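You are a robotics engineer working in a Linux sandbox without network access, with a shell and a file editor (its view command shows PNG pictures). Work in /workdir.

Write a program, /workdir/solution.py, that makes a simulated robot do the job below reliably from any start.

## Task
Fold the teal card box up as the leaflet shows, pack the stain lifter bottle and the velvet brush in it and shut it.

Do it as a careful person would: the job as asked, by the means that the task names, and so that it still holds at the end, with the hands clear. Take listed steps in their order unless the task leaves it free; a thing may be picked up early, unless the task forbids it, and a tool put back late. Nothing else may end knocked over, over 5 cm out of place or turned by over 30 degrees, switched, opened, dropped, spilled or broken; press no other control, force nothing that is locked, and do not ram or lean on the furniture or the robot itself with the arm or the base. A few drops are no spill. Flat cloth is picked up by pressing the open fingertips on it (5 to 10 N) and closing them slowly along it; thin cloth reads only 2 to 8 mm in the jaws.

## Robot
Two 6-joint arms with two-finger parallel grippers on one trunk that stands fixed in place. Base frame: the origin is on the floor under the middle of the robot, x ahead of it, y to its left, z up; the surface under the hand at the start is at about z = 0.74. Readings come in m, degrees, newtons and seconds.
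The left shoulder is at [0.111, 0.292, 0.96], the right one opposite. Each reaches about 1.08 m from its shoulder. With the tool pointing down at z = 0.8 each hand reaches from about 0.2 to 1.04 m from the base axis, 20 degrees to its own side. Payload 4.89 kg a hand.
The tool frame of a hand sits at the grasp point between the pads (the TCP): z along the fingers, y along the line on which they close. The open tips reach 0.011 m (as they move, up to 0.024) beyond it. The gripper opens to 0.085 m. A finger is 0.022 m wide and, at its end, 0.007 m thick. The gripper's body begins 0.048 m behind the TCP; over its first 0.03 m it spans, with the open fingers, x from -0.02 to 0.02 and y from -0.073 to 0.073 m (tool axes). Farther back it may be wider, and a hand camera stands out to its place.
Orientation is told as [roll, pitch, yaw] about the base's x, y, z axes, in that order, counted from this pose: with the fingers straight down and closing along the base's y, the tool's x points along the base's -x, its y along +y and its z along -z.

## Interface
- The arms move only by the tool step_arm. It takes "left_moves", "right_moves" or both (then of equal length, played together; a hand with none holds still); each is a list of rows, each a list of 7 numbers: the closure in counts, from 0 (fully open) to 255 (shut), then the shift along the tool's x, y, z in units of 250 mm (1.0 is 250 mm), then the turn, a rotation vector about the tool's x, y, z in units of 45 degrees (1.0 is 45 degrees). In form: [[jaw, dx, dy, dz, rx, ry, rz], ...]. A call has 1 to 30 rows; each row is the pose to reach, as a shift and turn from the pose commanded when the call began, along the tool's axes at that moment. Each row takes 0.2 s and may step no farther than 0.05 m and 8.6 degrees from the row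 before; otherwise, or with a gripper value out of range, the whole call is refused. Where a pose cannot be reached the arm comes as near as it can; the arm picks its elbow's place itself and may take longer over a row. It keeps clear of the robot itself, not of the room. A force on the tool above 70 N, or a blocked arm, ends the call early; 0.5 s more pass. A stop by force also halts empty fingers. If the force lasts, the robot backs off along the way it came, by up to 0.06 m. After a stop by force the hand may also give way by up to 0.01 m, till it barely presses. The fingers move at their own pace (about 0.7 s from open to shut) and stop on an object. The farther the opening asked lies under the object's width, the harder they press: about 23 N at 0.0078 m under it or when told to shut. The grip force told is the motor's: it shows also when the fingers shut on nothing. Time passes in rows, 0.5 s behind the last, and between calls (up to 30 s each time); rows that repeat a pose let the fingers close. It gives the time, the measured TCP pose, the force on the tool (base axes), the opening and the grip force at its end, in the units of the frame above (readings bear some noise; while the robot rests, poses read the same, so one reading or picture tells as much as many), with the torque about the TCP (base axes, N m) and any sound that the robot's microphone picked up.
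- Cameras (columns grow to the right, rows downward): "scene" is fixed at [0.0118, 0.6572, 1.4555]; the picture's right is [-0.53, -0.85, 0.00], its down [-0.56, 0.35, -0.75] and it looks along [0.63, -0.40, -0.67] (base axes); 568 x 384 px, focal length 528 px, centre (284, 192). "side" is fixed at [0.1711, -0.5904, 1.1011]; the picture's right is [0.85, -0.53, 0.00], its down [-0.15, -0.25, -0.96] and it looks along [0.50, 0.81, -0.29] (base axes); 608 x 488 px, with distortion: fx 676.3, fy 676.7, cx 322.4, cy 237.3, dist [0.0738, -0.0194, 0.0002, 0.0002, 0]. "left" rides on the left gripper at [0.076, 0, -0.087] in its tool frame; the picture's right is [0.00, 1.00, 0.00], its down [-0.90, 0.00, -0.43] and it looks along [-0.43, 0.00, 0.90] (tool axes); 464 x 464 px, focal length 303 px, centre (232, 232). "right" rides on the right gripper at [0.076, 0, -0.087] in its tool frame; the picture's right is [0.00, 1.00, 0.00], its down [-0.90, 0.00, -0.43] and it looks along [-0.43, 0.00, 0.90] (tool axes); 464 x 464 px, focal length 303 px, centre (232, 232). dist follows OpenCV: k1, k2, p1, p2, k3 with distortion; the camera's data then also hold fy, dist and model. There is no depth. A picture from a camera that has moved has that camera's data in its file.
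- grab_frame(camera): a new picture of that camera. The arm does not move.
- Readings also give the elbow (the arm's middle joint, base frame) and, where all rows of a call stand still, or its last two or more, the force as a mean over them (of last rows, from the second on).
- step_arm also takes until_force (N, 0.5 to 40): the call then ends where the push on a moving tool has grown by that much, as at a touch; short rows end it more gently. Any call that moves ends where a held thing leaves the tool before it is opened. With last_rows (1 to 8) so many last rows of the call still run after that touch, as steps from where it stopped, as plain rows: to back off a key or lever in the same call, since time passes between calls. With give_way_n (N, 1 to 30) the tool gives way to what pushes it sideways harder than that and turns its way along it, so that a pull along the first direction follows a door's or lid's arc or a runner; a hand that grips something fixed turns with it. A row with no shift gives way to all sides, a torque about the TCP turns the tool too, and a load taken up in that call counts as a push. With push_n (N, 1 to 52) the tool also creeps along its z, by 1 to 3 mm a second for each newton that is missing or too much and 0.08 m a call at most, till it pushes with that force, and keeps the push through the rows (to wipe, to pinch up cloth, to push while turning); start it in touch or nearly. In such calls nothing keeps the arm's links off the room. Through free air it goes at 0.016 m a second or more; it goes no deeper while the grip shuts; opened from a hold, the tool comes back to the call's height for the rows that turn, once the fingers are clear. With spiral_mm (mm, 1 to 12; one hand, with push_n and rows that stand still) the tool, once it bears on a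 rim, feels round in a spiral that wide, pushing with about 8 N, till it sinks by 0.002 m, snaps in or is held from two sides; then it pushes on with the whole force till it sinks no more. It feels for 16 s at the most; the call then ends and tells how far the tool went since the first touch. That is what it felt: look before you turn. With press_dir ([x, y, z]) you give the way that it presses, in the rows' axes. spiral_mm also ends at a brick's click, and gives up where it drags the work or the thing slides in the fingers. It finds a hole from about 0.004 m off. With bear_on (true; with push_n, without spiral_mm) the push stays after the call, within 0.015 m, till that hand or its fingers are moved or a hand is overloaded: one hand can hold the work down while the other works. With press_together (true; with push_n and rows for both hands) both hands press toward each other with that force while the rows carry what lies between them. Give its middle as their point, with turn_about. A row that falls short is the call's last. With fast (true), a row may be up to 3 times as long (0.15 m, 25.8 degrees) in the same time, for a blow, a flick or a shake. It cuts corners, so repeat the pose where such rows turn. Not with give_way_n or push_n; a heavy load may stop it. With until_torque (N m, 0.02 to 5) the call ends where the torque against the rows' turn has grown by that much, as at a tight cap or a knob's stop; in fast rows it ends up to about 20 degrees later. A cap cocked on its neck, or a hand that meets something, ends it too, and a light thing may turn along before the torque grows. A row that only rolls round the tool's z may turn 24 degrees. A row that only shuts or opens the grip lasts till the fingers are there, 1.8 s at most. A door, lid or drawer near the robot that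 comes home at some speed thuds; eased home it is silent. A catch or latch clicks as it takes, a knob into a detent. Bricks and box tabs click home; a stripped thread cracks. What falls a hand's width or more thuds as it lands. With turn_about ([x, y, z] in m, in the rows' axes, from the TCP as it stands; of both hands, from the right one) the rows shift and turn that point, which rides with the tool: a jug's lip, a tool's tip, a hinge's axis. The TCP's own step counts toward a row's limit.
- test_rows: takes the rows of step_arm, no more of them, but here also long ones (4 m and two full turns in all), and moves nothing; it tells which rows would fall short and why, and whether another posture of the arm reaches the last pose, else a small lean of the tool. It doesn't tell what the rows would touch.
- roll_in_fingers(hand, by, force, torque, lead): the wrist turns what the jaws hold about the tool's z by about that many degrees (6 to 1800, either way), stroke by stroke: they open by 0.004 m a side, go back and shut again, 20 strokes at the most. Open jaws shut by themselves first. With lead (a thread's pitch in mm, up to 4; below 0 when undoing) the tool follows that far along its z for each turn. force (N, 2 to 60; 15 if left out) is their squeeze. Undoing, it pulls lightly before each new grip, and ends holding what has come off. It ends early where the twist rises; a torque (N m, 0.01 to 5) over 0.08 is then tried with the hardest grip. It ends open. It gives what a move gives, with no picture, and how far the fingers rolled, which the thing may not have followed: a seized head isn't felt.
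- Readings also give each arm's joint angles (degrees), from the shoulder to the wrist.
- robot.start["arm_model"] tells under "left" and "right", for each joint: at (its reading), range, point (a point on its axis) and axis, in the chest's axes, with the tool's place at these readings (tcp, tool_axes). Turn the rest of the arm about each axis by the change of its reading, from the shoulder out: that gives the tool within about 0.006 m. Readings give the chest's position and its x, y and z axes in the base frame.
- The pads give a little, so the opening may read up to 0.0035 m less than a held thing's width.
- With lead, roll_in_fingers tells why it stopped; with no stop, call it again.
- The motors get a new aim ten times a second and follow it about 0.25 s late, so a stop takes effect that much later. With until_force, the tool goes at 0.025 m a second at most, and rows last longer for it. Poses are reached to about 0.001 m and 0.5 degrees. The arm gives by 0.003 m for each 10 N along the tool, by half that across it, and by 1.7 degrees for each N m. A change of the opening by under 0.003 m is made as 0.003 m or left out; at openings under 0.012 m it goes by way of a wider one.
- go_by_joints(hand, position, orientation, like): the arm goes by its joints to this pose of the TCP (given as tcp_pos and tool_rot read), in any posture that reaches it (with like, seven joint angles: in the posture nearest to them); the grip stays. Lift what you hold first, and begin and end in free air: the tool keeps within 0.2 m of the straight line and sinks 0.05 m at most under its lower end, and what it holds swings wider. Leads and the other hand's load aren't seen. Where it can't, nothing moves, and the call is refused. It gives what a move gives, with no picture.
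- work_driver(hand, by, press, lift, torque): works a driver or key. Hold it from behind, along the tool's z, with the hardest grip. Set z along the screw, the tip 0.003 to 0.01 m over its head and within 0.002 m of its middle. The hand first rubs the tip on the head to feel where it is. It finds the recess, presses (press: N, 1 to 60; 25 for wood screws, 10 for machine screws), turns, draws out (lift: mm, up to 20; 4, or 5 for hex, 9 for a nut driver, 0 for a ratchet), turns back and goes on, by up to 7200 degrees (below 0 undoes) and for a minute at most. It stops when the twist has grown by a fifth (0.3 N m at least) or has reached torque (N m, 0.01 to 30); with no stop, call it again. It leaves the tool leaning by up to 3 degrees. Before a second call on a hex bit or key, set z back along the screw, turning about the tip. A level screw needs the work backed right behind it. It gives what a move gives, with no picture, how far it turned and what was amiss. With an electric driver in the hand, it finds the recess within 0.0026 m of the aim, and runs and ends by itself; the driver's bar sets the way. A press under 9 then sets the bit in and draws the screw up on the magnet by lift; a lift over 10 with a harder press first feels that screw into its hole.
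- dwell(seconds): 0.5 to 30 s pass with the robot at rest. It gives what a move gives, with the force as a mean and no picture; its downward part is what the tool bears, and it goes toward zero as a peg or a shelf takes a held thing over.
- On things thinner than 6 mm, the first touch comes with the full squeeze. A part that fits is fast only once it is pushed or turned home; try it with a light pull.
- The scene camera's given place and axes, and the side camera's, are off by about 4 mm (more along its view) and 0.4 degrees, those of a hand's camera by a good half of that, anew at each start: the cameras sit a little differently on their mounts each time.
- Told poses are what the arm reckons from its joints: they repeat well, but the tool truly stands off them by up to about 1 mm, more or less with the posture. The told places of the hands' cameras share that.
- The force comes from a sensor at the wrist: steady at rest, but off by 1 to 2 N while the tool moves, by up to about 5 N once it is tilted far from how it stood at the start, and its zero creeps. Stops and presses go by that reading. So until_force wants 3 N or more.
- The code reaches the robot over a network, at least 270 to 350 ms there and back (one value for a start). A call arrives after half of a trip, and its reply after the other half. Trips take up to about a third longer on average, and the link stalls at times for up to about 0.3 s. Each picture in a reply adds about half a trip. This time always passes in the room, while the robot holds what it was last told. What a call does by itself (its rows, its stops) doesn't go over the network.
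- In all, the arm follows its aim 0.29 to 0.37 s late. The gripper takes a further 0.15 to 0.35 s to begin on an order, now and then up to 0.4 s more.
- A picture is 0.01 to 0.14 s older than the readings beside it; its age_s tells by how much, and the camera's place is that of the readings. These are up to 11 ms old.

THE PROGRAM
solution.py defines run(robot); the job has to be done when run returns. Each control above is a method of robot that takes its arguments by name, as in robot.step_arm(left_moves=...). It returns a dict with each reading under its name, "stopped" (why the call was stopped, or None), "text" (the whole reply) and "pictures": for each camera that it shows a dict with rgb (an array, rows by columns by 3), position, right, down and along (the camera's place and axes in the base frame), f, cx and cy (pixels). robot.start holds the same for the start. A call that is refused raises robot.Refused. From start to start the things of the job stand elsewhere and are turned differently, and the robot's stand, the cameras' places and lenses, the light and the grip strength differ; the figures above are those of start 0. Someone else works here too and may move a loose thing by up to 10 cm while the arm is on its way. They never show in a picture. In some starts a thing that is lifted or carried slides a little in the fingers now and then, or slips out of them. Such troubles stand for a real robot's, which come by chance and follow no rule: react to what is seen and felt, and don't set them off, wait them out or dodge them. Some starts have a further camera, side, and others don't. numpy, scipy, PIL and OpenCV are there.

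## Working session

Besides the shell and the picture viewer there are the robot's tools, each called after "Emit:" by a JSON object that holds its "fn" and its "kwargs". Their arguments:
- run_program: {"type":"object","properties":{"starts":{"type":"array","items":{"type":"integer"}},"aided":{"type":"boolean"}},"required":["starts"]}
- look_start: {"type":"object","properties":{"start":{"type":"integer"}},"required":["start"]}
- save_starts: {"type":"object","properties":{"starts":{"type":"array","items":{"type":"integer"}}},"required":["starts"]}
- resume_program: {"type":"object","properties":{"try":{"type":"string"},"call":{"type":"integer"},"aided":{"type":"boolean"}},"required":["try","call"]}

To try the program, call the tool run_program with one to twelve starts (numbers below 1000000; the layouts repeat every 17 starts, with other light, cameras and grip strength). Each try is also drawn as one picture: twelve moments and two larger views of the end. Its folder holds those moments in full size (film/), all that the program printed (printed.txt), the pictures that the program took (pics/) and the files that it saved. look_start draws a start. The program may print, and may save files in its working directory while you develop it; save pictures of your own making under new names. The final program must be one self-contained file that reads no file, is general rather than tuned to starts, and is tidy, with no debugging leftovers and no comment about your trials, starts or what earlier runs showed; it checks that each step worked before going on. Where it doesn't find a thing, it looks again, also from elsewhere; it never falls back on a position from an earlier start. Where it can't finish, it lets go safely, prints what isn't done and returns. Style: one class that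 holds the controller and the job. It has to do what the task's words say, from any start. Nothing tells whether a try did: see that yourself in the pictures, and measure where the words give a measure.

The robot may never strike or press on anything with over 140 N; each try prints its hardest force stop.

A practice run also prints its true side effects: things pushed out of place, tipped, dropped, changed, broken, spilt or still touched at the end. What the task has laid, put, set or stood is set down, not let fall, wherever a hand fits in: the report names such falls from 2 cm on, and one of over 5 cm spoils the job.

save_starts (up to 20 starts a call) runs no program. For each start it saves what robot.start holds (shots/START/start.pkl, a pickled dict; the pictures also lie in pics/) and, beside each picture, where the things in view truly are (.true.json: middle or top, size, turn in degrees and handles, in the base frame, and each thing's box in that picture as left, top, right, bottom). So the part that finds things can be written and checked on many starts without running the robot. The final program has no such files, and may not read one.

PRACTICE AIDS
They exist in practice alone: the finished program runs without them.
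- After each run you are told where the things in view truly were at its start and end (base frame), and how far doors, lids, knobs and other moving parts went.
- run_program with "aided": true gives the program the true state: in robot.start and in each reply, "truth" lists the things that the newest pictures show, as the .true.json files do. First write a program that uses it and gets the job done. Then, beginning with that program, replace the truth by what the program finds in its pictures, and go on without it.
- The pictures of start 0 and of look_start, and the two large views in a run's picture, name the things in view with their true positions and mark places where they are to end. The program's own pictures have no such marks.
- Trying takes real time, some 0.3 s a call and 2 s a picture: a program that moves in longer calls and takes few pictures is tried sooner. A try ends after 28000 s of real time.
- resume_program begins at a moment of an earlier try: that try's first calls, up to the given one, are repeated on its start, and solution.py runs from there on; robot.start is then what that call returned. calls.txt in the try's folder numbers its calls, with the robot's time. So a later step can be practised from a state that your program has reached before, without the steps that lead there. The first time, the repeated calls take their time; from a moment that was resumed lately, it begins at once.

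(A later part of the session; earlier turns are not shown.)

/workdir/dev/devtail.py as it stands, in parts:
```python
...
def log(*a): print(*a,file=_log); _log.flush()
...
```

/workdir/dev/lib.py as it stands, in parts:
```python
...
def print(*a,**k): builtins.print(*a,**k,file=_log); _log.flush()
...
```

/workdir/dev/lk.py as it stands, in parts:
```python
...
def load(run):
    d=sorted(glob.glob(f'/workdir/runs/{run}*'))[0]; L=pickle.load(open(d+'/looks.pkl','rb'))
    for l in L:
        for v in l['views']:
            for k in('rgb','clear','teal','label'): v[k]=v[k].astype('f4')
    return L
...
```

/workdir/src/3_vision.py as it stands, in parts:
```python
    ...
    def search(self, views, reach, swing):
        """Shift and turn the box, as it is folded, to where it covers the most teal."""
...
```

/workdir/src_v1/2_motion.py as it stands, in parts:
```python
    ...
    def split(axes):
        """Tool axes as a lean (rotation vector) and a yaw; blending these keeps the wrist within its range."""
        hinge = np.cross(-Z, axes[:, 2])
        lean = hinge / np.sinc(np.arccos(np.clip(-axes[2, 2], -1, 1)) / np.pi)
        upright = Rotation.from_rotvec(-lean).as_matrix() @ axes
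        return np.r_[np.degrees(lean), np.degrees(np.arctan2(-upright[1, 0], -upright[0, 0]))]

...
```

Emit:
{"fn": "run_program", "kwargs": {"starts": [24,28,26,27,29,31,33,19], "aided": true}}

```text
start 24: the program ran to its end; ended at 805 s after 330 calls; force stops 0; side effects: none; picture: runs/053_start24/film.png
truly, at the start (base frame, m): teal card box middle [0.617, 0.4, 0.741], turned -170.0 degrees; stain lifter bottle middle [0.718, 0.719, 0.75], turned -94.0 degrees; teal card box inside top [0.618, 0.399, 0.743], turned -170.0 degrees; velvet brush middle [0.732, -0.019, 0.751], turned -27.0 degrees; teal card box right front ear middle [0.485, 0.484, 0.741], turned to -0.0 degrees (shut 90.0, open 0.0); teal card box inner wall middle [0.59, 0.556, 0.741], turned to 0.0 degrees (shut 90.0, open 0.0); teal card box wall top middle [0.595, 0.529, 0.741], turned to -0.0 degrees (shut 90.0, open 0.0); teal card box front wall middle [0.6, 0.502, 0.741], turned to -0.0 degrees (shut 90.0, open 0.0); teal card box right side middle [0.503, 0.381, 0.741], turned to 0.0 degrees (shut 90.0, open 0.0); scrap tray middle [0.535, 0.815, 0.755], turned -90.0 degrees; teal card box left front ear middle [0.713, 0.524, 0.741], turned to -0.0 degrees (shut 90.0, open 0.0); teal card box right back ear middle [0.521, 0.279, 0.741], turned to 0.0 degrees (shut 90.0, open 0.0); teal card box left side middle [0.731, 0.42, 0.741], turned to 0.0 degrees (shut 90.0, open 0.0); teal card box back wall middle [0.635, 0.299, 0.741], turned to -0.0 degrees (shut 90.0, open 0.0)
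truly, at the end (base frame, m): teal card box middle [0.616, 0.351, 0.741], turned 178.0 degrees; stain lifter bottle middle [0.649, 0.344, 0.753], turned -91.0 degrees; teal card box inside top [0.616, 0.349, 0.743], turned 178.0 degrees; velvet brush middle [0.581, 0.347, 0.754], turned 89.0 degrees; teal card box lid middle [0.616, 0.344, 0.786], turned to 94.6 degrees (shut 90.0, open 0.0); teal card box wall top middle [0.618, 0.427, 0.79], turned to 90.3 degrees (shut 90.0, open 0.0); teal card box inner wall middle [0.618, 0.423, 0.766], turned to 88.8 degrees (shut 90.0, open 0.0); teal card box back wall middle [0.614, 0.271, 0.766], turned to 87.8 degrees (shut 90.0, open 0.0); teal card box lid flap middle [0.618, 0.418, 0.764], turned to 85.1 degrees (shut 90.0, open 0.0); teal card box left lid wing middle [0.702, 0.344, 0.768], turned to 93.1 degrees (shut 90.0, open 0.0); teal card box front wall middle [0.618, 0.43, 0.766], turned to 89.4 degrees (shut 90.0, open 0.0); teal card box right lid wing middle [0.529, 0.348, 0.768], turned to 89.7 degrees (shut 90.0, open 0.0); teal card box left side middle [0.707, 0.348, 0.766], turned to 89.6 degrees (shut 90.0, open 0.0); teal card box right side middle [0.524, 0.353, 0.766], turned to 89.6 degrees (shut 90.0, open 0.0); teal card box left back ear middle [0.678, 0.273, 0.766], turned to 89.9 degrees (shut 90.0, open 0.0); teal card box right back ear middle [0.549, 0.277, 0.766], turned to 89.9 degrees (shut 90.0, open 0.0)
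truly, parts that move: teal card box right front ear turns from 90 (shut) to 0 (open) degrees: -0 at the start, -40.1 to 158.2 on the way, 89.6 at the end; teal card box inner wall turns from 90 (shut) to 0 (open) degrees: 0 at the start, 0 to 104.3 on the way, 88.8 at the end; teal card box wall top turns from 90 (shut) to 0 (open) degrees: -0 at the start, -0.2 to 96 on the way, 90.3 at the end; teal card box front wall turns from 90 (shut) to 0 (open) degrees: -0 at the start, -0.1 to 90.6 on the way, 89.4 at the end; teal card box right side turns from 90 (shut) to 0 (open) degrees: 0 at the start, 0 to 149.7 on the way, 89.6 at the end; teal card box left front ear turns from 90 (shut) to 0 (open) degrees: -0 at the start, -25 to 158.3 on the way, 89.6 at the end; teal card box right back ear turns from 90 (shut) to 0 (open) degrees: 0 at the start, -40 to 159.3 on the way, 89.9 at the end; teal card box left side turns from 90 (shut) to 0 (open) degrees: 0 at the start, 0 to 145.2 on the way, 89.6 at the end
The box is folded, packed and shut.

start 28: the program ran to its end; ended at 739 s after 324 calls; force stops 0; side effects: none; picture: runs/053_start28/film.png
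truly, at the start (base frame, m): teal card box middle [0.722, 0.258, 0.741], turned 10.0 degrees; stain lifter bottle middle [0.608, 0.609, 0.75], turned -7.0 degrees; teal card box inside top [0.722, 0.259, 0.743], turned 10.0 degrees; velvet brush middle [0.738, -0.035, 0.751], turned 38.0 degrees; teal card box left lid wing middle [0.583, 0.441, 0.741], turned to 0.0 degrees (shut 90.0, open 0.0); teal card box left back ear middle [0.591, 0.339, 0.741], turned to 0.0 degrees (shut 90.0, open 0.0); teal card box lid middle [0.688, 0.456, 0.741], turned to 0.0 degrees (shut 90.0, open 0.0); teal card box left side middle [0.609, 0.238, 0.741], turned to 0.0 degrees (shut 90.0, open 0.0); teal card box lid flap middle [0.671, 0.548, 0.741], turned to 0.0 degrees (shut 90.0, open 0.0); teal card box back wall middle [0.705, 0.359, 0.741], turned to -0.0 degrees (shut 90.0, open 0.0); teal card box left front ear middle [0.627, 0.134, 0.741], turned to -0.0 degrees (shut 90.0, open 0.0); teal card box inner wall middle [0.75, 0.102, 0.741], turned to 0.0 degrees (shut 90.0, open 0.0); teal card box right lid wing middle [0.791, 0.477, 0.741], turned to 0.0 degrees (shut 90.0, open 0.0); teal card box wall top middle [0.745, 0.129, 0.741], turned to -0.0 degrees (shut 90.0, open 0.0); scrap tray middle [0.535, 0.765, 0.755], turned -90.0 degrees; teal card box front wall middle [0.74, 0.156, 0.741], turned to -0.0 degrees (shut 90.0, open 0.0)
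truly, at the end (base frame, m): teal card box middle [0.623, 0.175, 0.741], turned -10.0 degrees; stain lifter bottle middle [0.655, 0.173, 0.753], turned 79.0 degrees; teal card box inside top [0.624, 0.176, 0.743], turned -10.0 degrees; velvet brush middle [0.59, 0.184, 0.754], turned 80.0 degrees; teal card box lid middle [0.625, 0.181, 0.786], turned to 93.8 degrees (shut 90.0, open 0.0); teal card box wall top middle [0.61, 0.1, 0.789], turned to 91.4 degrees (shut 90.0, open 0.0); teal card box inner wall middle [0.61, 0.104, 0.766], turned to 87.8 degrees (shut 90.0, open 0.0); teal card box back wall middle [0.638, 0.253, 0.766], turned to 88.8 degrees (shut 90.0, open 0.0); teal card box lid flap middle [0.611, 0.108, 0.763], turned to 86.2 degrees (shut 90.0, open 0.0); teal card box right lid wing middle [0.709, 0.163, 0.768], turned to 93.4 degrees (shut 90.0, open 0.0); teal card box front wall middle [0.609, 0.097, 0.766], turned to 89.4 degrees (shut 90.0, open 0.0); teal card box left lid wing middle [0.538, 0.194, 0.768], turned to 89.4 degrees (shut 90.0, open 0.0); teal card box right side middle [0.714, 0.158, 0.766], turned to 89.5 degrees (shut 90.0, open 0.0); teal card box left side middle [0.533, 0.191, 0.766], turned to 89.5 degrees (shut 90.0, open 0.0); teal card box right back ear middle [0.701, 0.238, 0.766], turned to 89.5 degrees (shut 90.0, open 0.0); teal card box left back ear middle [0.574, 0.261, 0.766], turned to 89.5 degrees (shut 90.0, open 0.0)
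truly, parts that move: teal card box left lid wing turns from 90 (shut) to 0 (open) degrees: 0 at the start, 0 to 161 on the way, 89.4 at the end; teal card box left back ear turns from 90 (shut) to 0 (open) degrees: 0 at the start, -31.7 to 160.9 on the way, 89.5 at the end; teal card box lid turns from 90 (shut) to 0 (open) degrees: 0 at the start, -0.8 to 93.8 on the way, 93.8 at the end; teal card box left side turns from 90 (shut) to 0 (open) degrees: 0 at the start, 0 to 147.7 on the way, 89.5 at the end; teal card box lid flap turns from 90 (shut) to 0 (open) degrees: 0 at the start, 0 to 117.9 on the way, 86.2 at the end; teal card box back wall turns from 90 (shut) to 0 (open) degrees: -0 at the start, -0.3 to 91 on the way, 88.8 at the end; teal card box left front ear turns from 90 (shut) to 0 (open) degrees: -0 at the start, -31.8 to 156.8 on the way, 89.6 at the end; teal card box inner wall turns from 90 (shut) to 0 (open) degrees: 0 at the start, 0 to 105.3 on the way, 87.8 at the end
The box is folded, packed and shut.

start 26: the program ran to its end; ended at 791 s after 334 calls; force stops 0; side effects: none; picture: runs/053_start26/film.png
truly, at the start (base frame, m): teal card box middle [0.634, 0.361, 0.741], turned 172.0 degrees; stain lifter bottle middle [0.601, 0.624, 0.75], turned -142.0 degrees; teal card box inside top [0.634, 0.359, 0.743], turned 172.0 degrees; velvet brush middle [0.552, -0.036, 0.751], turned 10.0 degrees; teal card box right front ear middle [0.534, 0.48, 0.741], turned to -0.0 degrees (shut 90.0, open 0.0); teal card box right lid wing middle [0.502, 0.173, 0.741], turned to 0.0 degrees (shut 90.0, open 0.0); teal card box right side middle [0.519, 0.376, 0.741], turned to 0.0 degrees (shut 90.0,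 open 0.0); teal card box lid flap middle [0.595, 0.069, 0.741], turned to 0.0 degrees (shut 90.0, open 0.0); teal card box lid middle [0.607, 0.162, 0.741], turned to 0.0 degrees (shut 90.0, open 0.0); teal card box right back ear middle [0.506, 0.275, 0.741], turned to 0.0 degrees (shut 90.0, open 0.0); teal card box front wall middle [0.648, 0.463, 0.741], turned to -0.0 degrees (shut 90.0, open 0.0); teal card box wall top middle [0.652, 0.49, 0.741], turned to -0.0 degrees (shut 90.0, open 0.0); teal card box inner wall middle [0.655, 0.517, 0.741], turned to 0.0 degrees (shut 90.0, open 0.0); teal card box back wall middle [0.62, 0.259, 0.741], turned to -0.0 degrees (shut 90.0, open 0.0); teal card box left lid wing middle [0.711, 0.144, 0.741], turned to 0.0 degrees (shut 90.0, open 0.0); scrap tray middle [0.535, 0.765, 0.755], turned -90.0 degrees
truly, at the end (base frame, m): teal card box middle [0.621, 0.338, 0.741], turned -170.0 degrees; stain lifter bottle middle [0.652, 0.342, 0.753], turned 100.0 degrees; teal card box inside top [0.621, 0.336, 0.743], turned -170.0 degrees; velvet brush middle [0.587, 0.329, 0.754], turned 100.0 degrees; teal card box lid middle [0.622, 0.331, 0.788], turned to 94.0 degrees (shut 90.0, open 0.0); teal card box wall top middle [0.607, 0.413, 0.79], turned to 90.5 degrees (shut 90.0, open 0.0); teal card box lid flap middle [0.609, 0.405, 0.766], turned to 85.7 degrees (shut 90.0, open 0.0); teal card box back wall middle [0.634, 0.259, 0.766], turned to 87.5 degrees (shut 90.0, open 0.0); teal card box left lid wing middle [0.706, 0.348, 0.769], turned to 92.7 degrees (shut 90.0, open 0.0); teal card box inner wall middle [0.608, 0.409, 0.766], turned to 88.6 degrees (shut 90.0, open 0.0); teal card box right lid wing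 middle [0.536, 0.318, 0.769], turned to 89.7 degrees (shut 90.0, open 0.0); teal card box front wall middle [0.607, 0.416, 0.766], turned to 89.4 degrees (shut 90.0, open 0.0); teal card box left side middle [0.711, 0.354, 0.766], turned to 89.6 degrees (shut 90.0, open 0.0); teal card box right side middle [0.53, 0.322, 0.766], turned to 89.6 degrees (shut 90.0, open 0.0); teal card box left back ear middle [0.697, 0.274, 0.766], turned to 89.4 degrees (shut 90.0, open 0.0); teal card box right back ear middle [0.57, 0.252, 0.766], turned to 89.4 degrees (shut 90.0, open 0.0)
truly, parts that move: teal card box right front ear turns from 90 (shut) to 0 (open) degrees: -0 at the start, -35.5 to 158.4 on the way, 89.6 at the end; teal card box right lid wing turns from 90 (shut) to 0 (open) degrees: 0 at the start, 0 to 159.1 on the way, 89.7 at the end; teal card box right side turns from 90 (shut) to 0 (open) degrees: 0 at the start, 0 to 148.6 on the way, 89.6 at the end; teal card box lid flap turns from 90 (shut) to 0 (open) degrees: 0 at the start, 0 to 121.1 on the way, 85.7 at the end; teal card box lid turns from 90 (shut) to 0 (open) degrees: 0 at the start, -1.7 to 94 on the way, 94 at the end; teal card box right back ear turns from 90 (shut) to 0 (open) degrees: 0 at the start, -35.4 to 161.5 on the way, 89.4 at the end; teal card box front wall turns from 90 (shut) to 0 (open) degrees: -0 at the start, -0.1 to 90.9 on the way, 89.4 at the end; teal card box wall top turns from 90 (shut) to 0 (open) degrees: -0 at the start, -0.2 to 96.6 on the way, 90.5 at the end
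The box is folded, packed and shut.

start 27: the program ran to its end; ended at 814 s after 334 calls; force stops 0; side effects: none; picture: runs/053_start27/film.png
truly, at the start (base frame, m): teal card box middle [0.723, 0.389, 0.741], turned -177.0 degrees; stain lifter bottle middle [0.728, 0.717, 0.75], turned -115.0 degrees; teal card box inside top [0.723, 0.387, 0.743], turned -177.0 degrees; velvet brush middle [0.569, -0.005, 0.751], turned 149.0 degrees; teal card box right lid wing middle [0.629, 0.179, 0.741], turned to 0.0 degrees (shut 90.0, open 0.0); teal card box lid flap middle [0.74, 0.095, 0.741], turned to 0.0 degrees (shut 90.0, open 0.0); teal card box lid middle [0.734, 0.188, 0.741], turned to -0.0 degrees (shut 90.0, open 0.0); teal card box right back ear middle [0.613, 0.28, 0.741], turned to 0.0 degrees (shut 90.0, open 0.0); teal card box back wall middle [0.729, 0.286, 0.741], turned to 0.0 degrees (shut 90.0, open 0.0); scrap tray middle [0.585, 0.815, 0.755], turned -90.0 degrees; teal card box left lid wing middle [0.84, 0.191, 0.741], turned to 0.0 degrees (shut 90.0, open 0.0)
truly, at the end (base frame, m): teal card box middle [0.672, 0.296, 0.741], turned -165.0 degrees; stain lifter bottle middle [0.704, 0.302, 0.753], turned 105.0 degrees; teal card box inside top [0.672, 0.294, 0.743], turned -165.0 degrees; velvet brush middle [0.641, 0.282, 0.754], turned -75.0 degrees; teal card box lid middle [0.674, 0.289, 0.786], turned to 94.7 degrees (shut 90.0, open 0.0); teal card box wall top middle [0.652, 0.369, 0.79], turned to 90.3 degrees (shut 90.0, open 0.0); teal card box inner wall middle [0.653, 0.366, 0.766], turned to 88.8 degrees (shut 90.0, open 0.0); teal card box back wall middle [0.692, 0.218, 0.766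], turned to 87.7 degrees (shut 90.0, open 0.0); teal card box lid flap middle [0.654, 0.361, 0.764], turned to 85.0 degrees (shut 90.0, open 0.0); teal card box left lid wing middle [0.756, 0.314, 0.768], turned to 93.0 degrees (shut 90.0, open 0.0); teal card box front wall middle [0.651, 0.373, 0.766], turned to 89.4 degrees (shut 90.0, open 0.0); teal card box right lid wing middle [0.589, 0.269, 0.768], turned to 89.8 degrees (shut 90.0, open 0.0); teal card box left side middle [0.76, 0.319, 0.766], turned to 89.6 degrees (shut 90.0, open 0.0); teal card box right side middle [0.583, 0.272, 0.766], turned to 89.6 degrees (shut 90.0, open 0.0); teal card box left back ear middle [0.754, 0.239, 0.766], turned to 89.7 degrees (shut 90.0, open 0.0); teal card box right back ear middle [0.629, 0.206, 0.766], turned to 89.8 degrees (shut 90.0, open 0.0)
truly, parts that move: teal card box right lid wing turns from 90 (shut) to 0 (open) degrees: 0 at the start, 0 to 162.1 on the way, 89.8 at the end; teal card box lid flap turns from 90 (shut) to 0 (open) degrees: 0 at the start, -0.1 to 119.6 on the way, 85 at the end; teal card box lid turns from 90 (shut) to 0 (open) degrees: -0 at the start, -0.6 to 94.7 on the way, 94.7 at the end; teal card box right back ear turns from 90 (shut) to 0 (open) degrees: 0 at the start, -46 to 161.3 on the way, 89.8 at the end; teal card box back wall turns from 90 (shut) to 0 (open) degrees: 0 at the start, -0.3 to 91.3 on the way, 87.7 at the end; teal card box left lid wing turns from 90 (shut) to 0 (open) degrees: 0 at the start, 0 to 160.4 on the way, 93 at the end; teal card box right front ear turns from 90 (shut) to 0 (open) degrees: -0 at the start, -46.1 to 158.7 on the way, 89.6 at the end; teal card box inner wall turns from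 90 (shut) to 0 (open) degrees: 0 at the start, 0 to 104 on the way, 88.8 at the end
The box is folded, packed and shut.

start 29: the program ran to its end; ended at 771 s after 316 calls; force stops 0; side effects: none; picture: runs/053_start29/film.png
truly, at the start (base frame, m): teal card box middle [0.626, 0.386, 0.741], turned -174.0 degrees; stain lifter bottle middle [0.75, 0.716, 0.75], turned 28.0 degrees; teal card box inside top [0.626, 0.384, 0.743], turned -174.0 degrees; velvet brush middle [0.732, -0.018, 0.751], turned -162.0 degrees; teal card box right front ear middle [0.5, 0.478, 0.741], turned to -0.0 degrees (shut 90.0, open 0.0); teal card box right side middle [0.511, 0.374, 0.741], turned to 0.0 degrees (shut 90.0, open 0.0); teal card box wall top middle [0.613, 0.516, 0.741], turned to -0.0 degrees (shut 90.0, open 0.0); teal card box inner wall middle [0.61, 0.543, 0.741], turned to 0.0 degrees (shut 90.0, open 0.0); teal card box front wall middle [0.615, 0.489, 0.741], turned to -0.0 degrees (shut 90.0, open 0.0); teal card box right back ear middle [0.522, 0.272, 0.741], turned to 0.0 degrees (shut 90.0, open 0.0)
truly, at the end (base frame, m): teal card box middle [0.656, 0.33, 0.741], turned 178.0 degrees; stain lifter bottle middle [0.688, 0.325, 0.753], turned 88.0 degrees; teal card box inside top [0.656, 0.328, 0.743], turned 178.0 degrees; velvet brush middle [0.622, 0.329, 0.754], turned -92.0 degrees; teal card box lid middle [0.656, 0.323, 0.787], turned to 94.3 degrees (shut 90.0, open 0.0); teal card box wall top middle [0.659, 0.406, 0.789], turned to 91.4 degrees (shut 90.0, open 0.0); teal card box lid flap middle [0.659, 0.398, 0.765], turned to 85.3 degrees (shut 90.0, open 0.0); teal card box inner wall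 middle [0.659, 0.402, 0.766], turned to 87.8 degrees (shut 90.0, open 0.0); teal card box back wall middle [0.654, 0.25, 0.766], turned to 87.5 degrees (shut 90.0, open 0.0); teal card box left lid wing middle [0.742, 0.322, 0.769], turned to 93.5 degrees (shut 90.0, open 0.0); teal card box right lid wing middle [0.569, 0.328, 0.769], turned to 90.0 degrees (shut 90.0, open 0.0); teal card box front wall middle [0.659, 0.409, 0.766], turned to 89.4 degrees (shut 90.0, open 0.0); teal card box right side middle [0.565, 0.333, 0.766], turned to 89.6 degrees (shut 90.0, open 0.0); teal card box left side middle [0.748, 0.327, 0.766], turned to 89.6 degrees (shut 90.0, open 0.0); teal card box right back ear middle [0.589, 0.256, 0.766], turned to 89.5 degrees (shut 90.0, open 0.0); teal card box left back ear middle [0.718, 0.252, 0.766], turned to 89.4 degrees (shut 90.0, open 0.0)
truly, parts that move: teal card box right front ear turns from 90 (shut) to 0 (open) degrees: -0 at the start, -46.6 to 157.7 on the way, 89.6 at the end; teal card box right side turns from 90 (shut) to 0 (open) degrees: 0 at the start, 0 to 151.3 on the way, 89.6 at the end; teal card box wall top turns from 90 (shut) to 0 (open) degrees: -0 at the start, -0.3 to 96 on the way, 91.4 at the end; teal card box inner wall turns from 90 (shut) to 0 (open) degrees: 0 at the start, 0 to 103.5 on the way, 87.8 at the end; teal card box front wall turns from 90 (shut) to 0 (open) degrees: -0 at the start, -0.1 to 90.5 on the way, 89.4 at the end; teal card box right back ear turns from 90 (shut) to 0 (open) degrees: 0 at the start, -46.5 to 161.8 on the way, 89.5 at the end; teal card box lid flap turns from 90 (shut) to 0 (open) degrees: 0 at the start, -0.1 to 119.2 on the way, 85.3 at the end;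 teal card box right lid wing turns from 90 (shut) to 0 (open) degrees: 0 at the start, 0 to 161.9 on the way, 90 at the end
The box is folded, packed and shut.

start 31: the program ran to its end; ended at 800 s after 327 calls; force stops 0; side effects: none; picture: runs/053_start31/film.png
truly, at the start (base frame, m): teal card box middle [0.639, 0.345, 0.741], turned 167.0 degrees; stain lifter bottle middle [0.569, 0.613, 0.75], turned 117.0 degrees; teal card box inside top [0.639, 0.343, 0.743], turned 167.0 degrees; velvet brush middle [0.81, -0.065, 0.751], turned -104.0 degrees; teal card box right side middle [0.527, 0.371, 0.741], turned to 0.0 degrees (shut 90.0, open 0.0); teal card box right front ear middle [0.551, 0.473, 0.741], turned to -0.0 degrees (shut 90.0, open 0.0); teal card box lid flap middle [0.572, 0.058, 0.741], turned to 0.0 degrees (shut 90.0, open 0.0); teal card box lid middle [0.593, 0.149, 0.741], turned to 0.0 degrees (shut 90.0, open 0.0); teal card box right back ear middle [0.504, 0.271, 0.741], turned to 0.0 degrees (shut 90.0, open 0.0); teal card box right lid wing middle [0.49, 0.17, 0.741], turned to 0.0 degrees (shut 90.0, open 0.0); teal card box left lid wing middle [0.695, 0.122, 0.741], turned to 0.0 degrees (shut 90.0, open 0.0); teal card box front wall middle [0.663, 0.445, 0.741], turned to -0.0 degrees (shut 90.0, open 0.0); teal card box back wall middle [0.616, 0.244, 0.741], turned to -0.0 degrees (shut 90.0, open 0.0); teal card box wall top middle [0.669, 0.472, 0.741], turned to -0.0 degrees (shut 90.0, open 0.0); teal card box inner wall middle [0.675, 0.498, 0.741], turned to 0.0 degrees (shut 90.0, open 0.0); teal card box left back ear middle [0.728, 0.218, 0.741], turned to 0.0 degrees (shut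 90.0, open 0.0)
truly, at the end (base frame, m): teal card box middle [0.647, 0.322, 0.741], turned 179.0 degrees; stain lifter bottle middle [0.679, 0.318, 0.753], turned -91.0 degrees; teal card box inside top [0.647, 0.321, 0.743], turned 179.0 degrees; velvet brush middle [0.612, 0.321, 0.754], turned -91.0 degrees; teal card box lid middle [0.646, 0.316, 0.786], turned to 93.9 degrees (shut 90.0, open 0.0); teal card box wall top middle [0.648, 0.399, 0.79], turned to 90.3 degrees (shut 90.0, open 0.0); teal card box back wall middle [0.645, 0.243, 0.766], turned to 88.4 degrees (shut 90.0, open 0.0); teal card box inner wall middle [0.648, 0.395, 0.766], turned to 88.9 degrees (shut 90.0, open 0.0); teal card box lid flap middle [0.648, 0.391, 0.764], turned to 85.9 degrees (shut 90.0, open 0.0); teal card box left lid wing middle [0.732, 0.317, 0.768], turned to 93.2 degrees (shut 90.0, open 0.0); teal card box right lid wing middle [0.559, 0.32, 0.768], turned to 89.4 degrees (shut 90.0, open 0.0); teal card box front wall middle [0.648, 0.402, 0.766], turned to 89.4 degrees (shut 90.0, open 0.0); teal card box left side middle [0.738, 0.321, 0.766], turned to 89.6 degrees (shut 90.0, open 0.0); teal card box right side middle [0.555, 0.324, 0.766], turned to 89.6 degrees (shut 90.0, open 0.0); teal card box left back ear middle [0.71, 0.245, 0.766], turned to 89.5 degrees (shut 90.0, open 0.0); teal card box right back ear middle [0.581, 0.248, 0.766], turned to 89.5 degrees (shut 90.0, open 0.0)
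truly, parts that move: teal card box right side turns from 90 (shut) to 0 (open) degrees: 0 at the start, 0 to 150.1 on the way, 89.6 at the end; teal card box right front ear turns from 90 (shut) to 0 (open) degrees: -0 at the start, -41.9 to 158.5 on the way, 89.6 at the end; teal card box lid flap turns from 90 (shut) to 0 (open) degrees: 0 at the start, 0 to 123.2 on the way, 85.9 at the end; teal card box lid turns from 90 (shut) to 0 (open) degrees: 0 at the start, -2.1 to 93.9 on the way, 93.9 at the end; teal card box right back ear turns from 90 (shut) to 0 (open) degrees: 0 at the start, -41.9 to 161.3 on the way, 89.5 at the end; teal card box right lid wing turns from 90 (shut) to 0 (open) degrees: 0 at the start, 0 to 162.6 on the way, 89.4 at the end; teal card box left lid wing turns from 90 (shut) to 0 (open) degrees: 0 at the start, 0 to 160.7 on the way, 93.2 at the end; teal card box front wall turns from 90 (shut) to 0 (open) degrees: -0 at the start, -0.1 to 90.7 on the way, 89.4 at the end
The box is folded, packed and shut.

start 33: the program ran to its end; ended at 803 s after 331 calls; force stops 0; side effects: none; picture: runs/053_start33/film.png
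truly, at the start (base frame, m): teal card box middle [0.671, 0.406, 0.741], turned 155.0 degrees; stain lifter bottle middle [0.573, 0.697, 0.75], turned -74.0 degrees; teal card box inside top [0.67, 0.404, 0.743], turned 155.0 degrees; velvet brush middle [0.774, 0.057, 0.751], turned -162.0 degrees; teal card box right side middle [0.566, 0.454, 0.741], turned to 0.0 degrees (shut 90.0, open 0.0); teal card box right front ear middle [0.61, 0.55, 0.741], turned to -0.0 degrees (shut 90.0, open 0.0); teal card box right back ear middle [0.523, 0.361, 0.741], turned to 0.0 degrees (shut 90.0, open 0.0); teal card box front wall middle [0.714, 0.5, 0.741], turned to -0.0 degrees (shut 90.0, open 0.0); teal card box wall top middle [0.726, 0.525, 0.741], turned to -0.0 degrees (shut 90.0, open 0.0); teal card box inner wall middle [0.737, 0.549, 0.741], turned to 0.0 degrees (shut 90.0, open 0.0); teal card box lid flap middle [0.548, 0.138, 0.741], turned to 0.0 degrees (shut 90.0, open 0.0); teal card box back wall middle [0.628, 0.312, 0.741], turned to -0.0 degrees (shut 90.0, open 0.0); teal card box right lid wing middle [0.49, 0.264, 0.741], turned to 0.0 degrees (shut 90.0, open 0.0); teal card box lid middle [0.587, 0.223, 0.741], turned to 0.0 degrees (shut 90.0, open 0.0); teal card box left side middle [0.776, 0.358, 0.741], turned to 0.0 degrees (shut 90.0, open 0.0); teal card box left front ear middle [0.82, 0.453, 0.741], turned to -0.0 degrees (shut 90.0, open 0.0)
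truly, at the end (base frame, m): teal card box middle [0.671, 0.305, 0.741], turned -180.0 degrees; stain lifter bottle middle [0.704, 0.302, 0.753], turned -90.0 degrees; teal card box inside top [0.671, 0.303, 0.743], turned -180.0 degrees; velvet brush middle [0.637, 0.301, 0.754], turned -90.0 degrees; teal card box lid middle [0.671, 0.298, 0.786], turned to 94.7 degrees (shut 90.0, open 0.0); teal card box wall top middle [0.67, 0.381, 0.79], turned to 90.4 degrees (shut 90.0, open 0.0); teal card box back wall middle [0.671, 0.225, 0.766], turned to 87.8 degrees (shut 90.0, open 0.0); teal card box inner wall middle [0.671, 0.377, 0.766], turned to 88.7 degrees (shut 90.0, open 0.0); teal card box lid flap middle [0.671, 0.373, 0.763], turned to 85.0 degrees (shut 90.0, open 0.0); teal card box left lid wing middle [0.757, 0.301, 0.768], turned to 92.8 degrees (shut 90.0, open 0.0); teal card box right lid wing middle [0.584, 0.3, 0.768], turned to 89.7 degrees (shut 90.0, open 0.0); teal card box front wall middle [0.67, 0.385, 0.766], turned to 89.4 degrees (shut 90.0, open 0.0); teal card box left side middle [0.763, 0.306, 0.766], turned to 89.6 degrees (shut 90.0, open 0.0); teal card box right side middle [0.579, 0.305, 0.766], turned to 89.6 degrees (shut 90.0, open 0.0); teal card box left back ear middle [0.736, 0.23, 0.766], turned to 89.4 degrees (shut 90.0, open 0.0); teal card box right back ear middle [0.607, 0.229, 0.766], turned to 89.7 degrees (shut 90.0, open 0.0)
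truly, parts that move: teal card box right side turns from 90 (shut) to 0 (open) degrees: 0 at the start, 0 to 150 on the way, 89.6 at the end; teal card box right front ear turns from 90 (shut) to 0 (open) degrees: -0 at the start, -41.3 to 157.8 on the way, 89.6 at the end; teal card box right back ear turns from 90 (shut) to 0 (open) degrees: 0 at the start, -41.3 to 159.5 on the way, 89.7 at the end; teal card box front wall turns from 90 (shut) to 0 (open) degrees: -0 at the start, -0.1 to 90.6 on the way, 89.4 at the end; teal card box wall top turns from 90 (shut) to 0 (open) degrees: -0 at the start, -0.2 to 96.7 on the way, 90.4 at the end; teal card box inner wall turns from 90 (shut) to 0 (open) degrees: 0 at the start, 0 to 102.3 on the way, 88.7 at the end; teal card box lid flap turns from 90 (shut) to 0 (open) degrees: 0 at the start, -0.1 to 117.4 on the way, 85 at the end; teal card box back wall turns from 90 (shut) to 0 (open) degrees: -0 at the start, -0.8 to 91.4 on the way, 87.8 at the end
The box is folded, packed and shut.

start 19: the program ran to its end; ended at 929 s after 378 calls; force stops 0; side effects: none; picture: runs/053_start19/film.png
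truly, at the start (base frame, m): teal card box middle [0.725, 0.383, 0.741], turned 151.0 degrees; stain lifter bottle middle [0.653, 0.707, 0.75], turned -44.0 degrees; teal card box inside top [0.724, 0.382, 0.743], turned 151.0 degrees; velvet brush middle [0.716, 0.023, 0.751], turned 168.0 degrees; teal card box lid flap middle [0.581, 0.126, 0.741], turned to 0.0 degrees (shut 90.0, open 0.0); teal card box lid middle [0.627, 0.208, 0.741], turned to 0.0 degrees (shut 90.0, open 0.0); teal card box left lid wing middle [0.717, 0.153, 0.741], turned to 0.0 degrees (shut 90.0, open 0.0); teal card box right lid wing middle [0.533, 0.256, 0.741], turned to 0.0 degrees (shut 90.0, open 0.0); scrap tray middle [0.585, 0.865, 0.755], turned -90.0 degrees; teal card box back wall middle [0.674, 0.293, 0.741], turned to -0.0 degrees (shut 90.0, open 0.0); teal card box left back ear middle [0.775, 0.237, 0.741], turned to 0.0 degrees (shut 90.0, open 0.0)
truly, at the end (base frame, m): teal card box middle [0.667, 0.307, 0.741], turned 179.0 degrees; stain lifter bottle middle [0.698, 0.303, 0.753], turned 89.0 degrees; teal card box inside top [0.667, 0.306, 0.743], turned 179.0 degrees; velvet brush middle [0.631, 0.306, 0.754], turned -91.0 degrees; teal card box lid middle [0.667, 0.302, 0.786], turned to 92.5 degrees (shut 90.0, open 0.0); teal card box wall top middle [0.668, 0.383, 0.79], turned to 90.0 degrees (shut 90.0, open 0.0); teal card box inner wall middle [0.668, 0.379, 0.766], turned to 89.1 degrees (shut 90.0, open 0.0); teal card box back wall middle [0.665, 0.228, 0.766], turned to 90.0 degrees (shut 90.0, open 0.0); teal card box lid flap middle [0.668, 0.376, 0.763], turned to 87.7 degrees (shut 90.0, open 0.0); teal card box left lid wing middle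 [0.752, 0.303, 0.768], turned to 94.0 degrees (shut 90.0, open 0.0); teal card box front wall middle [0.668, 0.387, 0.766], turned to 89.4 degrees (shut 90.0, open 0.0); teal card box right lid wing middle [0.579, 0.306, 0.768], turned to 89.5 degrees (shut 90.0, open 0.0); teal card box left side middle [0.758, 0.305, 0.766], turned to 89.5 degrees (shut 90.0, open 0.0); teal card box right side middle [0.575, 0.309, 0.766], turned to 89.5 degrees (shut 90.0, open 0.0); teal card box left back ear middle [0.73, 0.23, 0.766], turned to 89.6 degrees (shut 90.0, open 0.0); teal card box right back ear middle [0.6, 0.233, 0.766], turned to 89.6 degrees (shut 90.0, open 0.0)
truly, parts that move: teal card box lid flap turns from 90 (shut) to 0 (open) degrees: 0 at the start, -0.1 to 120.7 on the way, 87.7 at the end; teal card box lid turns from 90 (shut) to 0 (open) degrees: 0 at the start, -0.7 to 92.5 on the way, 92.5 at the end; teal card box left lid wing turns from 90 (shut) to 0 (open) degrees: 0 at the start, 0 to 162 on the way, 94 at the end; teal card box right lid wing turns from 90 (shut) to 0 (open) degrees: 0 at the start, 0 to 161.8 on the way, 89.5 at the end; teal card box back wall turns from 90 (shut) to 0 (open) degrees: -0 at the start, -0.3 to 91.4 on the way, 90 at the end; teal card box left back ear turns from 90 (shut) to 0 (open) degrees: 0 at the start, -27.9 to 160.2 on the way, 89.6 at the end; teal card box right front ear turns from 90 (shut) to 0 (open) degrees: -0 at the start, -33.5 to 159.1 on the way, 89.6 at the end; teal card box right side turns from 90 (shut) to 0 (open) degrees: 0 at the start, 0 to 148.1 on the way, 89.5 at the end
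Trying to pack the bottle: stopped in row 18 (left hand): the held thing left the tool; the commanded pose is now the measured one
The box is folded, packed and shut.
```

```bash
cd /workdir; cp -r src src_053; cat > dev/sum.py <<'EOF'
import sys,glob,re,numpy as np
for pat in sys.argv[1:]:
  for d in sorted(glob.glob(f'/workdir/runs/{pat}*')):
    step=-1; F={}; Q={}; N={}; far=[]; bad=[]
    for l in open(d+'/log.txt'):
        if l.startswith('=='):
            step=int(l.split()[1]); m=re.findall(r'\((\d+), ',l); far+=[(int(x),step-1) for x in m]
        elif l.startswith('!!'): bad.append(f'{step}:{l[3:50].strip()}')
        elif l.startswith('L'):
            q=np.array(eval(re.search(r'\[\[.*\]\]',l).group(0))).sum(0); Q[step]=min(Q.get(step,9),q[0]/q[1]); N[step]=N.get(step,0)+1
        elif l.startswith('  '):
            for m in re.findall(r'f\[([^\]]*)\]',l): F[step]=max(F.get(step,0),np.linalg.norm([float(x) for x in m.split()]))
    print(d.split('/')[-1],'F',' '.join(f'{F.get(i,0):.0f}' for i in range(13)),'| looks',' '.join(f'{N.get(i,0)}' for i in range(1,13)),'| q',min((round(float(v),2),k) for k,v in Q.items()),'far',max(far),*bad)
EOF
python3 dev/sum.py 052 053; grep -A60 "== 10" runs/053_start19/log.txt | cut -c1-170 | grep -v "\]   $" | head -36
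```

```text
== 10 pack the bottle 724.6 before: [(568, 716.5), (718, 717.9)]
L45 err [ 0.2  1.  -0. ] [[155, 165], [124, 128]]   0.2s
   736.9 F [ -23.4 -401.7  126.9] f[-0.4  0.3  0.3] g72   
spot bottle [652.3 705.8] 136.5 0.98 [-0.7 -1.2] 0.5
   740.0 F [ -22.5 -400.5   56.4] f[-0.6  0.6  0.4] g72   
   743.3 F [ -24.1 -400.5    2.2] f[-0.5  0.8  0.4] g72   
   746.1 F [ -23.8 -400.5    2.4] f[-0.5  0.5  0.4] g44   
   747.6 F [ -23.7 -400.5   18.2] f[-0.5  0.8 -1.1] g44  bottle@[652. 706. 766.] y-44.0 t0  
   752.3 F [   6.3 -188.    72.7] f[-0.8  0.1  0.4]  bottle@[672. 528. 750.] y17.0 t0  stopped in row 18 (left hand): the held thing left the tool; the comma
!! stopped in row 18 (left hand): the held thing left the tool; the commanded pose is now the measured one
== 10 pack the bottle 757.8 before: [(573, 733.6), (717, 727.5)]
L46 err [ 0.1  0.8 -0. ] [[164, 167], [122, 127]]   0.3s
spot bottle [906.   92.6] 162.9 0.36 [ 234.  -435.4] -34.1
spot bottle [713.4 299.4] 126.4 0.0 [  41.4 -228.6] -70.6
   776.7 F [-121.4 -272.   294.8] f[-0.6  0.2 -0.1] g85 B [-110.2  287.   294.4] f[ 0.7 -0.2  0.3] g85   
spot bottle [672.1 526.6] 17.2 0.98 [ 0.1 -1.4] 0.2
   788.2 F [  -0.1 -222.6  128.9] f[-0.3  0.4  0.4] g72   
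spot bottle [672.4 527.7] 17.1 0.99 [ 0.4 -0.3] 0.1
   791.2 F [   0.9 -222.3   55.7] f[-0.9  0.   0.4] g72   
   794.4 F [   0.9 -222.5    2.7] f[-0.4  0.3  0.5] g72   
   797.1 F [   0.9 -222.4    2.8] f[-0.6  0.   0.5] g44   
   798.5 F [   1.  -222.3   18.3] f[-0.7  0.5 -0.9] g44  bottle@[672. 527. 766.] y17.0 t0  
   803.2 F [30.8  2.4 73.6] f[-0.6  0.2 -0.8] g44  bottle@[697. 302. 821.] y88.0 t0  
   807.3 F [32.   2.   5.7] f[-0.5  0.4  0.5] g44  bottle@[698. 302. 754.] y89.0 t0  stopped in row 2 (left hand): the force on the tool changed by as much
   809.7 F [32.   2.   5.7] f[-0.5  0.5  0.4] g53   
   812.2 F [ 32.    2.  128.2] f[-0.6  0.3 -0.2] g53   
L47 err [0.  0.9 0. ] [[151, 154], [124, 127]] nbe=96(90)  0.2s
spot bottle [697.9 299.1] 89.3 1.0 [-0.1 -2.9] 0.3
== 11 pack the brush 822.5 before: [(583, 765.9), (734, 771.2)]
L48 err [-0.1  0.7  0. ] [[183, 183], [120, 124]] wt=97(90) nbe=97(90)  0.2s
   835.8 B [149.9 293.3 132.1] f[-0.4 -0.2 -1.3] g66   
spot brush [807.4  10. ] 44.6 0.74 [-1.6 -0. ] -0.4
spot brush [807.6  10.2] 45.0 0.9 [-1.4  0.2] 0.0
   840.1 B [146.7 292.6  58.9] f[-0.1 -0.1 -1.5] g66   
   843.3 B [147.8 291.6   4.9] f[-0.4 -0.2 -1. ] g66   
   846.0 B [147.8 291.7   5.1] f[-0.4  0.2 -0.5] g38   Traceback (most recent call last):
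  File "/workdir/dev/sum.py", line 13, in <module>
    print(d.split('/')[-1],'F',' '.join(f'{F.get(i,0):.0f}' for i in range(13)),'| looks',' '.join(f'{N.get(i,0)}' for i in range(1,13)),'| q',min((round(float(v),2),k) for k,v in Q.items()),'far',max(far),*bad)
                                                                                                                                                                                                     ~~~^^^^^
ValueError: max() iterable argument is empty
```

View /workdir/runs/053_start19/film.png

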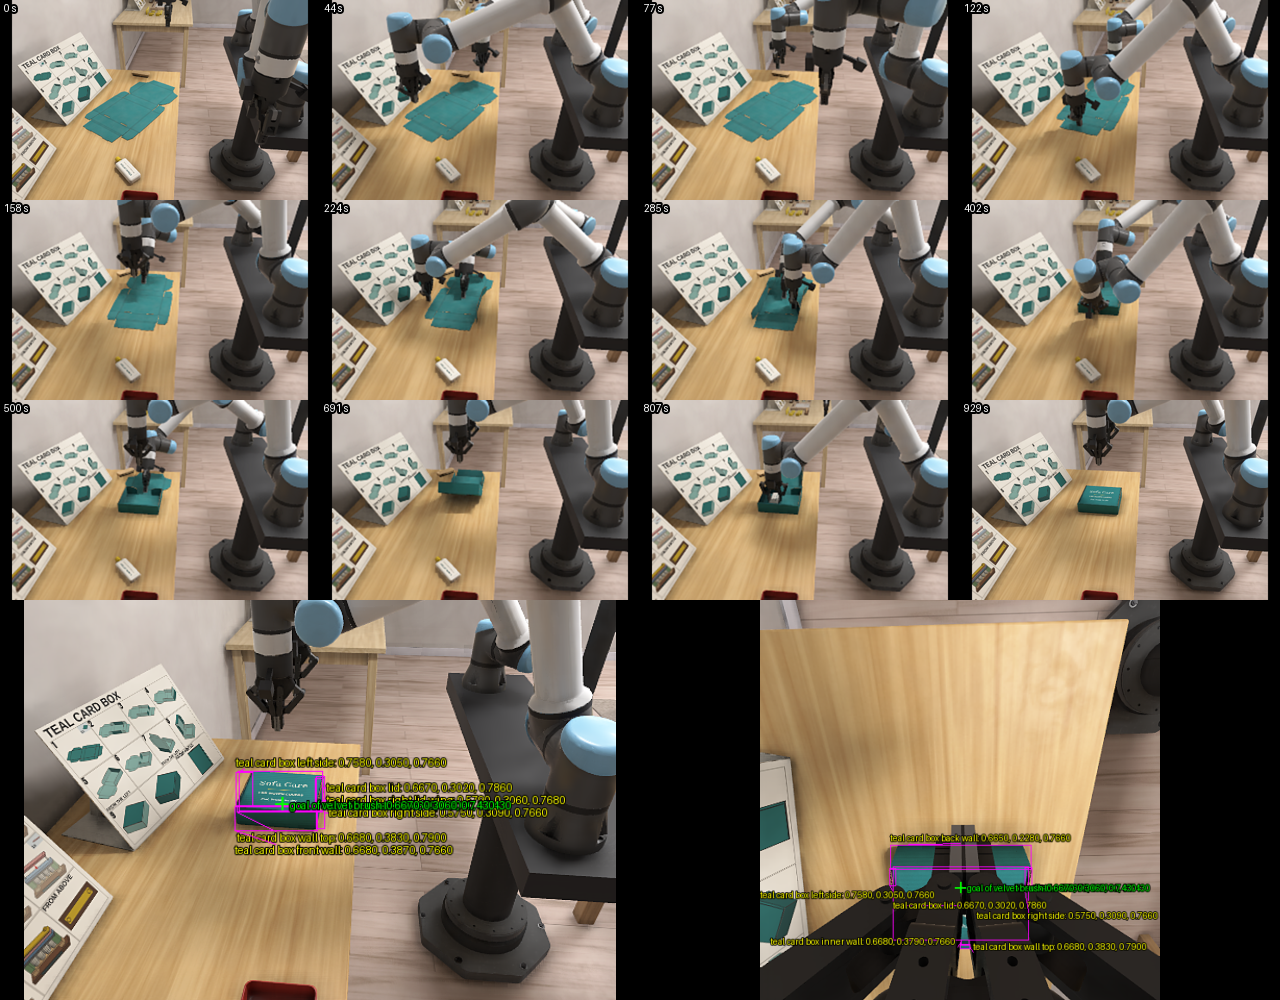

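```bash
cd /workdir && sed -i 's/max(far),/max(far or [0]),/' dev/sum.py; python3 dev/sum.py 052 053; for s in 24 28 19 26; do grep -A60 "== 12" runs/053_start$s/log.txt | cut -c1-170 | grep -v "\]   $" | tail -7; done
```

```text
052_start0 F 6 14 53 2 6 29 29 55 26 2 3 6 21 | looks 2 7 4 3 2 5 3 10 2 3 2 3 | q (0.94, 5) far 0 10:stopped in row 7 (left hand): the held thing le
052_start1 F 7 12 48 1 9 29 31 49 26 1 2 3 15 | looks 5 7 4 3 2 5 3 11 2 2 2 3 | q (0.97, 8) far 0
   779.5 B [ 1.8  3.2 88.3] f[ 1.2 -0.8  2.3] ld=65  
   781.9 F [  0.6 -69.9  76. ] f[-0.6 -2.8 -0.7] bw=86 ld=72 fl=107  
   783.8 B [ 1.5 -3.1 74.6] f[0.6 2.2 4.8] F [  0.1 -74.8  52. ] f[ 0.7 -1.7 -0.1] bw=87 ld=82  
   785.4 F [  -0.1 -129.9  100.3] f[ 0.1  1.  -0.9] ld=83 fl=92  
   790.9 B [ 1.  -6.9 55.9] f[-0.6  0.1 13.3] bw=89 ld=94 fl=86 nbe=91  
   793.7 B [  1.4  15.3 105.6] f[-0.  -1.  -0.5] nbe=90  
L48 err [ 1.   1.  -0.2] [[210, 212], [53, 53]] ld=91(95) fl=86(85)  0.5s
   711.1 B [ -0.9  11.5 101.8] f[0.8 4.1 0.1] bw=90 ld=53  
   714.0 B [-0.8  3.6 88.7] f[-0.   2.9  0.4] ld=65  
   716.2 F [  0.9 -70.2  75.7] f[ 0.1 -3.2  0.1] bw=87 ld=69 fl=107  
   718.1 B [-0.5 -2.3 74.4] f[0.1 3.6 3. ] F [  0.6 -76.1  52. ] f[ 0.6 -2.4 -0.4] bw=88 ld=80 fl=104  
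   719.6 F [  -0.1 -130.2   99.5] f[ 0.  -0.2 -0.6] fl=94  
   725.1 B [-0.4 -6.2 55.6] f[-3.   3.9 16.3] ld=93 fl=87  
L47 err [ 0.2  1.5 -0.1] [[39, 40], [163, 164]] ld=94(94) fl=86(86)  0.5s
   901.3 B [ 0.2  2.9 88.8] f[-1.7  0.6 -3.2] ld=66  
   903.8 F [ -0.2 -70.4  77.3] f[ 1.7 -1.9 -0.8] bw=89 ld=68 fl=111  
   905.8 B [ 0.  -3.4 74.9] f[-1.4  2.8  0.4] F [ -0.6 -75.5  52.2] f[ 0.4 -1.  -0.6] ld=79  
   907.5 F [  -0.1 -130.6   99.9] f[ 0.2  1.8 -1.5] ld=80 fl=95  
   913.1 B [-0.4 -7.2 55.6] f[-3.8  2.9  9. ] bw=90 ld=92 fl=88  
   916.0 B [ -0.3  14.9 106.7] f[-2.6 -0.  -5.1] nbe=90  
L52 err [ 0.2 -2.7  0.1] [[269, 272], [36, 36]] wt=97(90) ld=95(92) fl=71(88) nbe=97(90)  0.5s
   765.6 B [ 1.6  3.3 88.5] f[-1.3  4.6  5.5] ld=66  
   768.0 F [  0.3 -69.7  76.6] f[ 0.4 -3.3  0.4] bw=88 ld=69 fl=109  
   769.9 B [ 1.  -2.4 73.9] f[-1.7  5.4  7.7] F [ -0.1 -75.4  51.7] f[ 0.4 -1.5 -0.2] ld=80 fl=106  
   771.6 F [  -0.1 -129.8   99.8] f[ 0.5  0.7 -0.3] ld=82 fl=93  
   777.2 B [ 1.1 -6.4 55.6] f[-2.8  3.6 16. ] bw=89 ld=93 fl=87 fbe=91  
   779.9 B [  1.3  16.4 105.9] f[-0.4  2.9  3.6] bw=88 nbe=89 fbe=89  
L49 err [-0.4 -0.1  0.1] [[185, 185], [30, 30]] wt=99(90) ld=98(94) fl=86(86)  0.5sTraceback (most recent call last):
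  File "/workdir/dev/sum.py", line 13, in <module>
    print(d.split('/')[-1],'F',' '.join(f'{F.get(i,0):.0f}' for i in range(13)),'| looks',' '.join(f'{N.get(i,0)}' for i in range(1,13)),'| q',min((round(float(v),2),k) for k,v in Q.items()),'far',max(far or [0]),*bad)
                                                                                                                                               ~~~^^^^^^^^^^^^^^^^^^^^^^^^^^^^^^^^^^^^^^^^^^^^
ValueError: min() iterable argument is empty
```

```bash
cd /workdir && sed -i 's/min((round(float(v),2),k) for k,v in Q.items())/min([(round(float(v),2),k) for k,v in Q.items()] or [0])/' dev/sum.py; python3 dev/sum.py 052 053 | cut -c1-150; python3 - <<'EOF'
import glob,pickle
for d in sorted(glob.glob('/workdir/runs/05[23]*')):
    L=pickle.load(open(d+'/looks.pkl','rb'))
    if len(L)<40: continue
    l=L[-1]; a,t=l['after'],l['true']
    print(d[-8:],[round(float(a[k]),1) for k in('back wall','lid')],round(a['back wall']+a['lid'],1),round(t.get('back wall',0)+t.get('lid',0),1),end=' | ')
EOF
```

```text
052_start0 F 6 14 53 2 6 29 29 55 26 2 3 6 21 | looks 2 7 4 3 2 5 3 10 2 3 2 3 | q (0.94, 5) far 0 10:stopped in row 7 (left hand): the held thing le
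052_start1 F 7 12 48 1 9 29 31 49 26 1 2 3 15 | looks 5 7 4 3 2 5 3 11 2 2 2 3 | q (0.97, 8) far 0
052_start11 F 7 1 0 0 0 0 0 0 0 0 0 0 0 | looks 0 0 0 0 0 0 0 0 0 0 0 0 | q 0 far 0 1:right hand out of reach, approached as far as t 1:right hand out
052_start15 F 5 12 33 1 8 35 0 0 0 0 0 0 0 | looks 2 8 4 3 7 0 0 0 0 0 0 0 | q (0.89, 5) far 0 5:right hand out of reach, approached as far as t 5:rig
052_start5 F 6 13 35 1 10 35 31 40 34 4 2 4 15 | looks 3 9 4 3 2 5 3 12 2 2 2 3 | q (0.92, 5) far 0
052_start6 F 5 10 38 2 11 33 28 40 30 2 2 3 16 | looks 2 8 4 3 2 5 3 12 2 2 2 3 | q (0.93, 4) far 0
052_start7 F 5 13 32 1 8 34 0 0 0 0 0 0 0 | looks 2 9 4 3 7 0 0 0 0 0 0 0 | q (0.92, 4) far 0 5:right hand out of reach, approached as far as t 5:righ
052_start8 F 5 12 36 1 5 32 28 35 33 2 2 2 15 | looks 2 9 4 3 2 5 3 12 2 2 2 3 | q (0.89, 7) far 0
053_start19 F 7 11 35 1 7 32 26 42 32 4 1 3 14 | looks 5 9 4 3 2 5 3 12 2 3 2 3 | q (0.95, 10) far (793, 5) 10:stopped in row 18 (left hand): the held
053_start24 F 5 11 34 2 12 32 27 37 34 2 2 2 15 | looks 3 8 4 3 2 5 3 12 2 2 2 3 | q (0.93, 5) far (792, 5)
053_start26 F 5 13 38 1 11 33 32 40 34 5 2 3 17 | looks 3 9 4 3 2 5 3 12 2 2 2 3 | q (0.91, 7) far (792, 5)
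053_start27 F 5 14 37 1 9 33 28 40 31 2 1 4 14 | looks 3 9 4 3 2 5 3 12 2 2 2 3 | q (0.92, 4) far (794, 5)
053_start28 F 5 11 55 1 7 30 27 54 24 2 2 2 17 | looks 5 7 4 3 2 5 3 10 2 2 2 3 | q (0.96, 12) far (802, 2)
053_start29 F 5 14 35 1 8 33 27 46 35 2 1 3 16 | looks 3 7 4 3 2 5 3 11 2 2 2 3 | q (0.92, 4) far (797, 5)
053_start31 F 6 12 36 1 12 32 32 44 33 3 2 2 13 | looks 2 9 4 3 2 5 3 12 2 2 2 3 | q (0.91, 5) far (791, 5)
053_start33 F 5 11 36 1 12 32 28 37 36 2 1 3 15 | looks 4 7 4 3 2 5 3 11 2 2 2 3 | q (0.95, 4) far (790, 5)
2_start0 [88.3, 91.4] 179.7 182.5 | 2_start1 [85.6, 91.7] 177.4 182.5 | 2_start5 [85.4, 91.9] 177.4 181.9 | 2_start6 [87.0, 92.1] 179.1 182.6 | 2_start8 [84.6, 94.9] 179.5 181.4 | _start19 [86.6, 95.4] 182.0 182.5 | _start24 [86.4, 90.6] 177.1 182.4 | _start26 [86.0, 97.7] 183.7 181.5 | _start27 [87.2, 90.4] 177.6 182.4 | _start28 [89.1, 94.5] 183.6 182.6 | _start29 [86.7, 90.8] 177.5 181.8 | _start31 [87.1, 90.2] 177.3 182.3 | _start33 [86.5, 90.6] 177.1 182.5 | 
```

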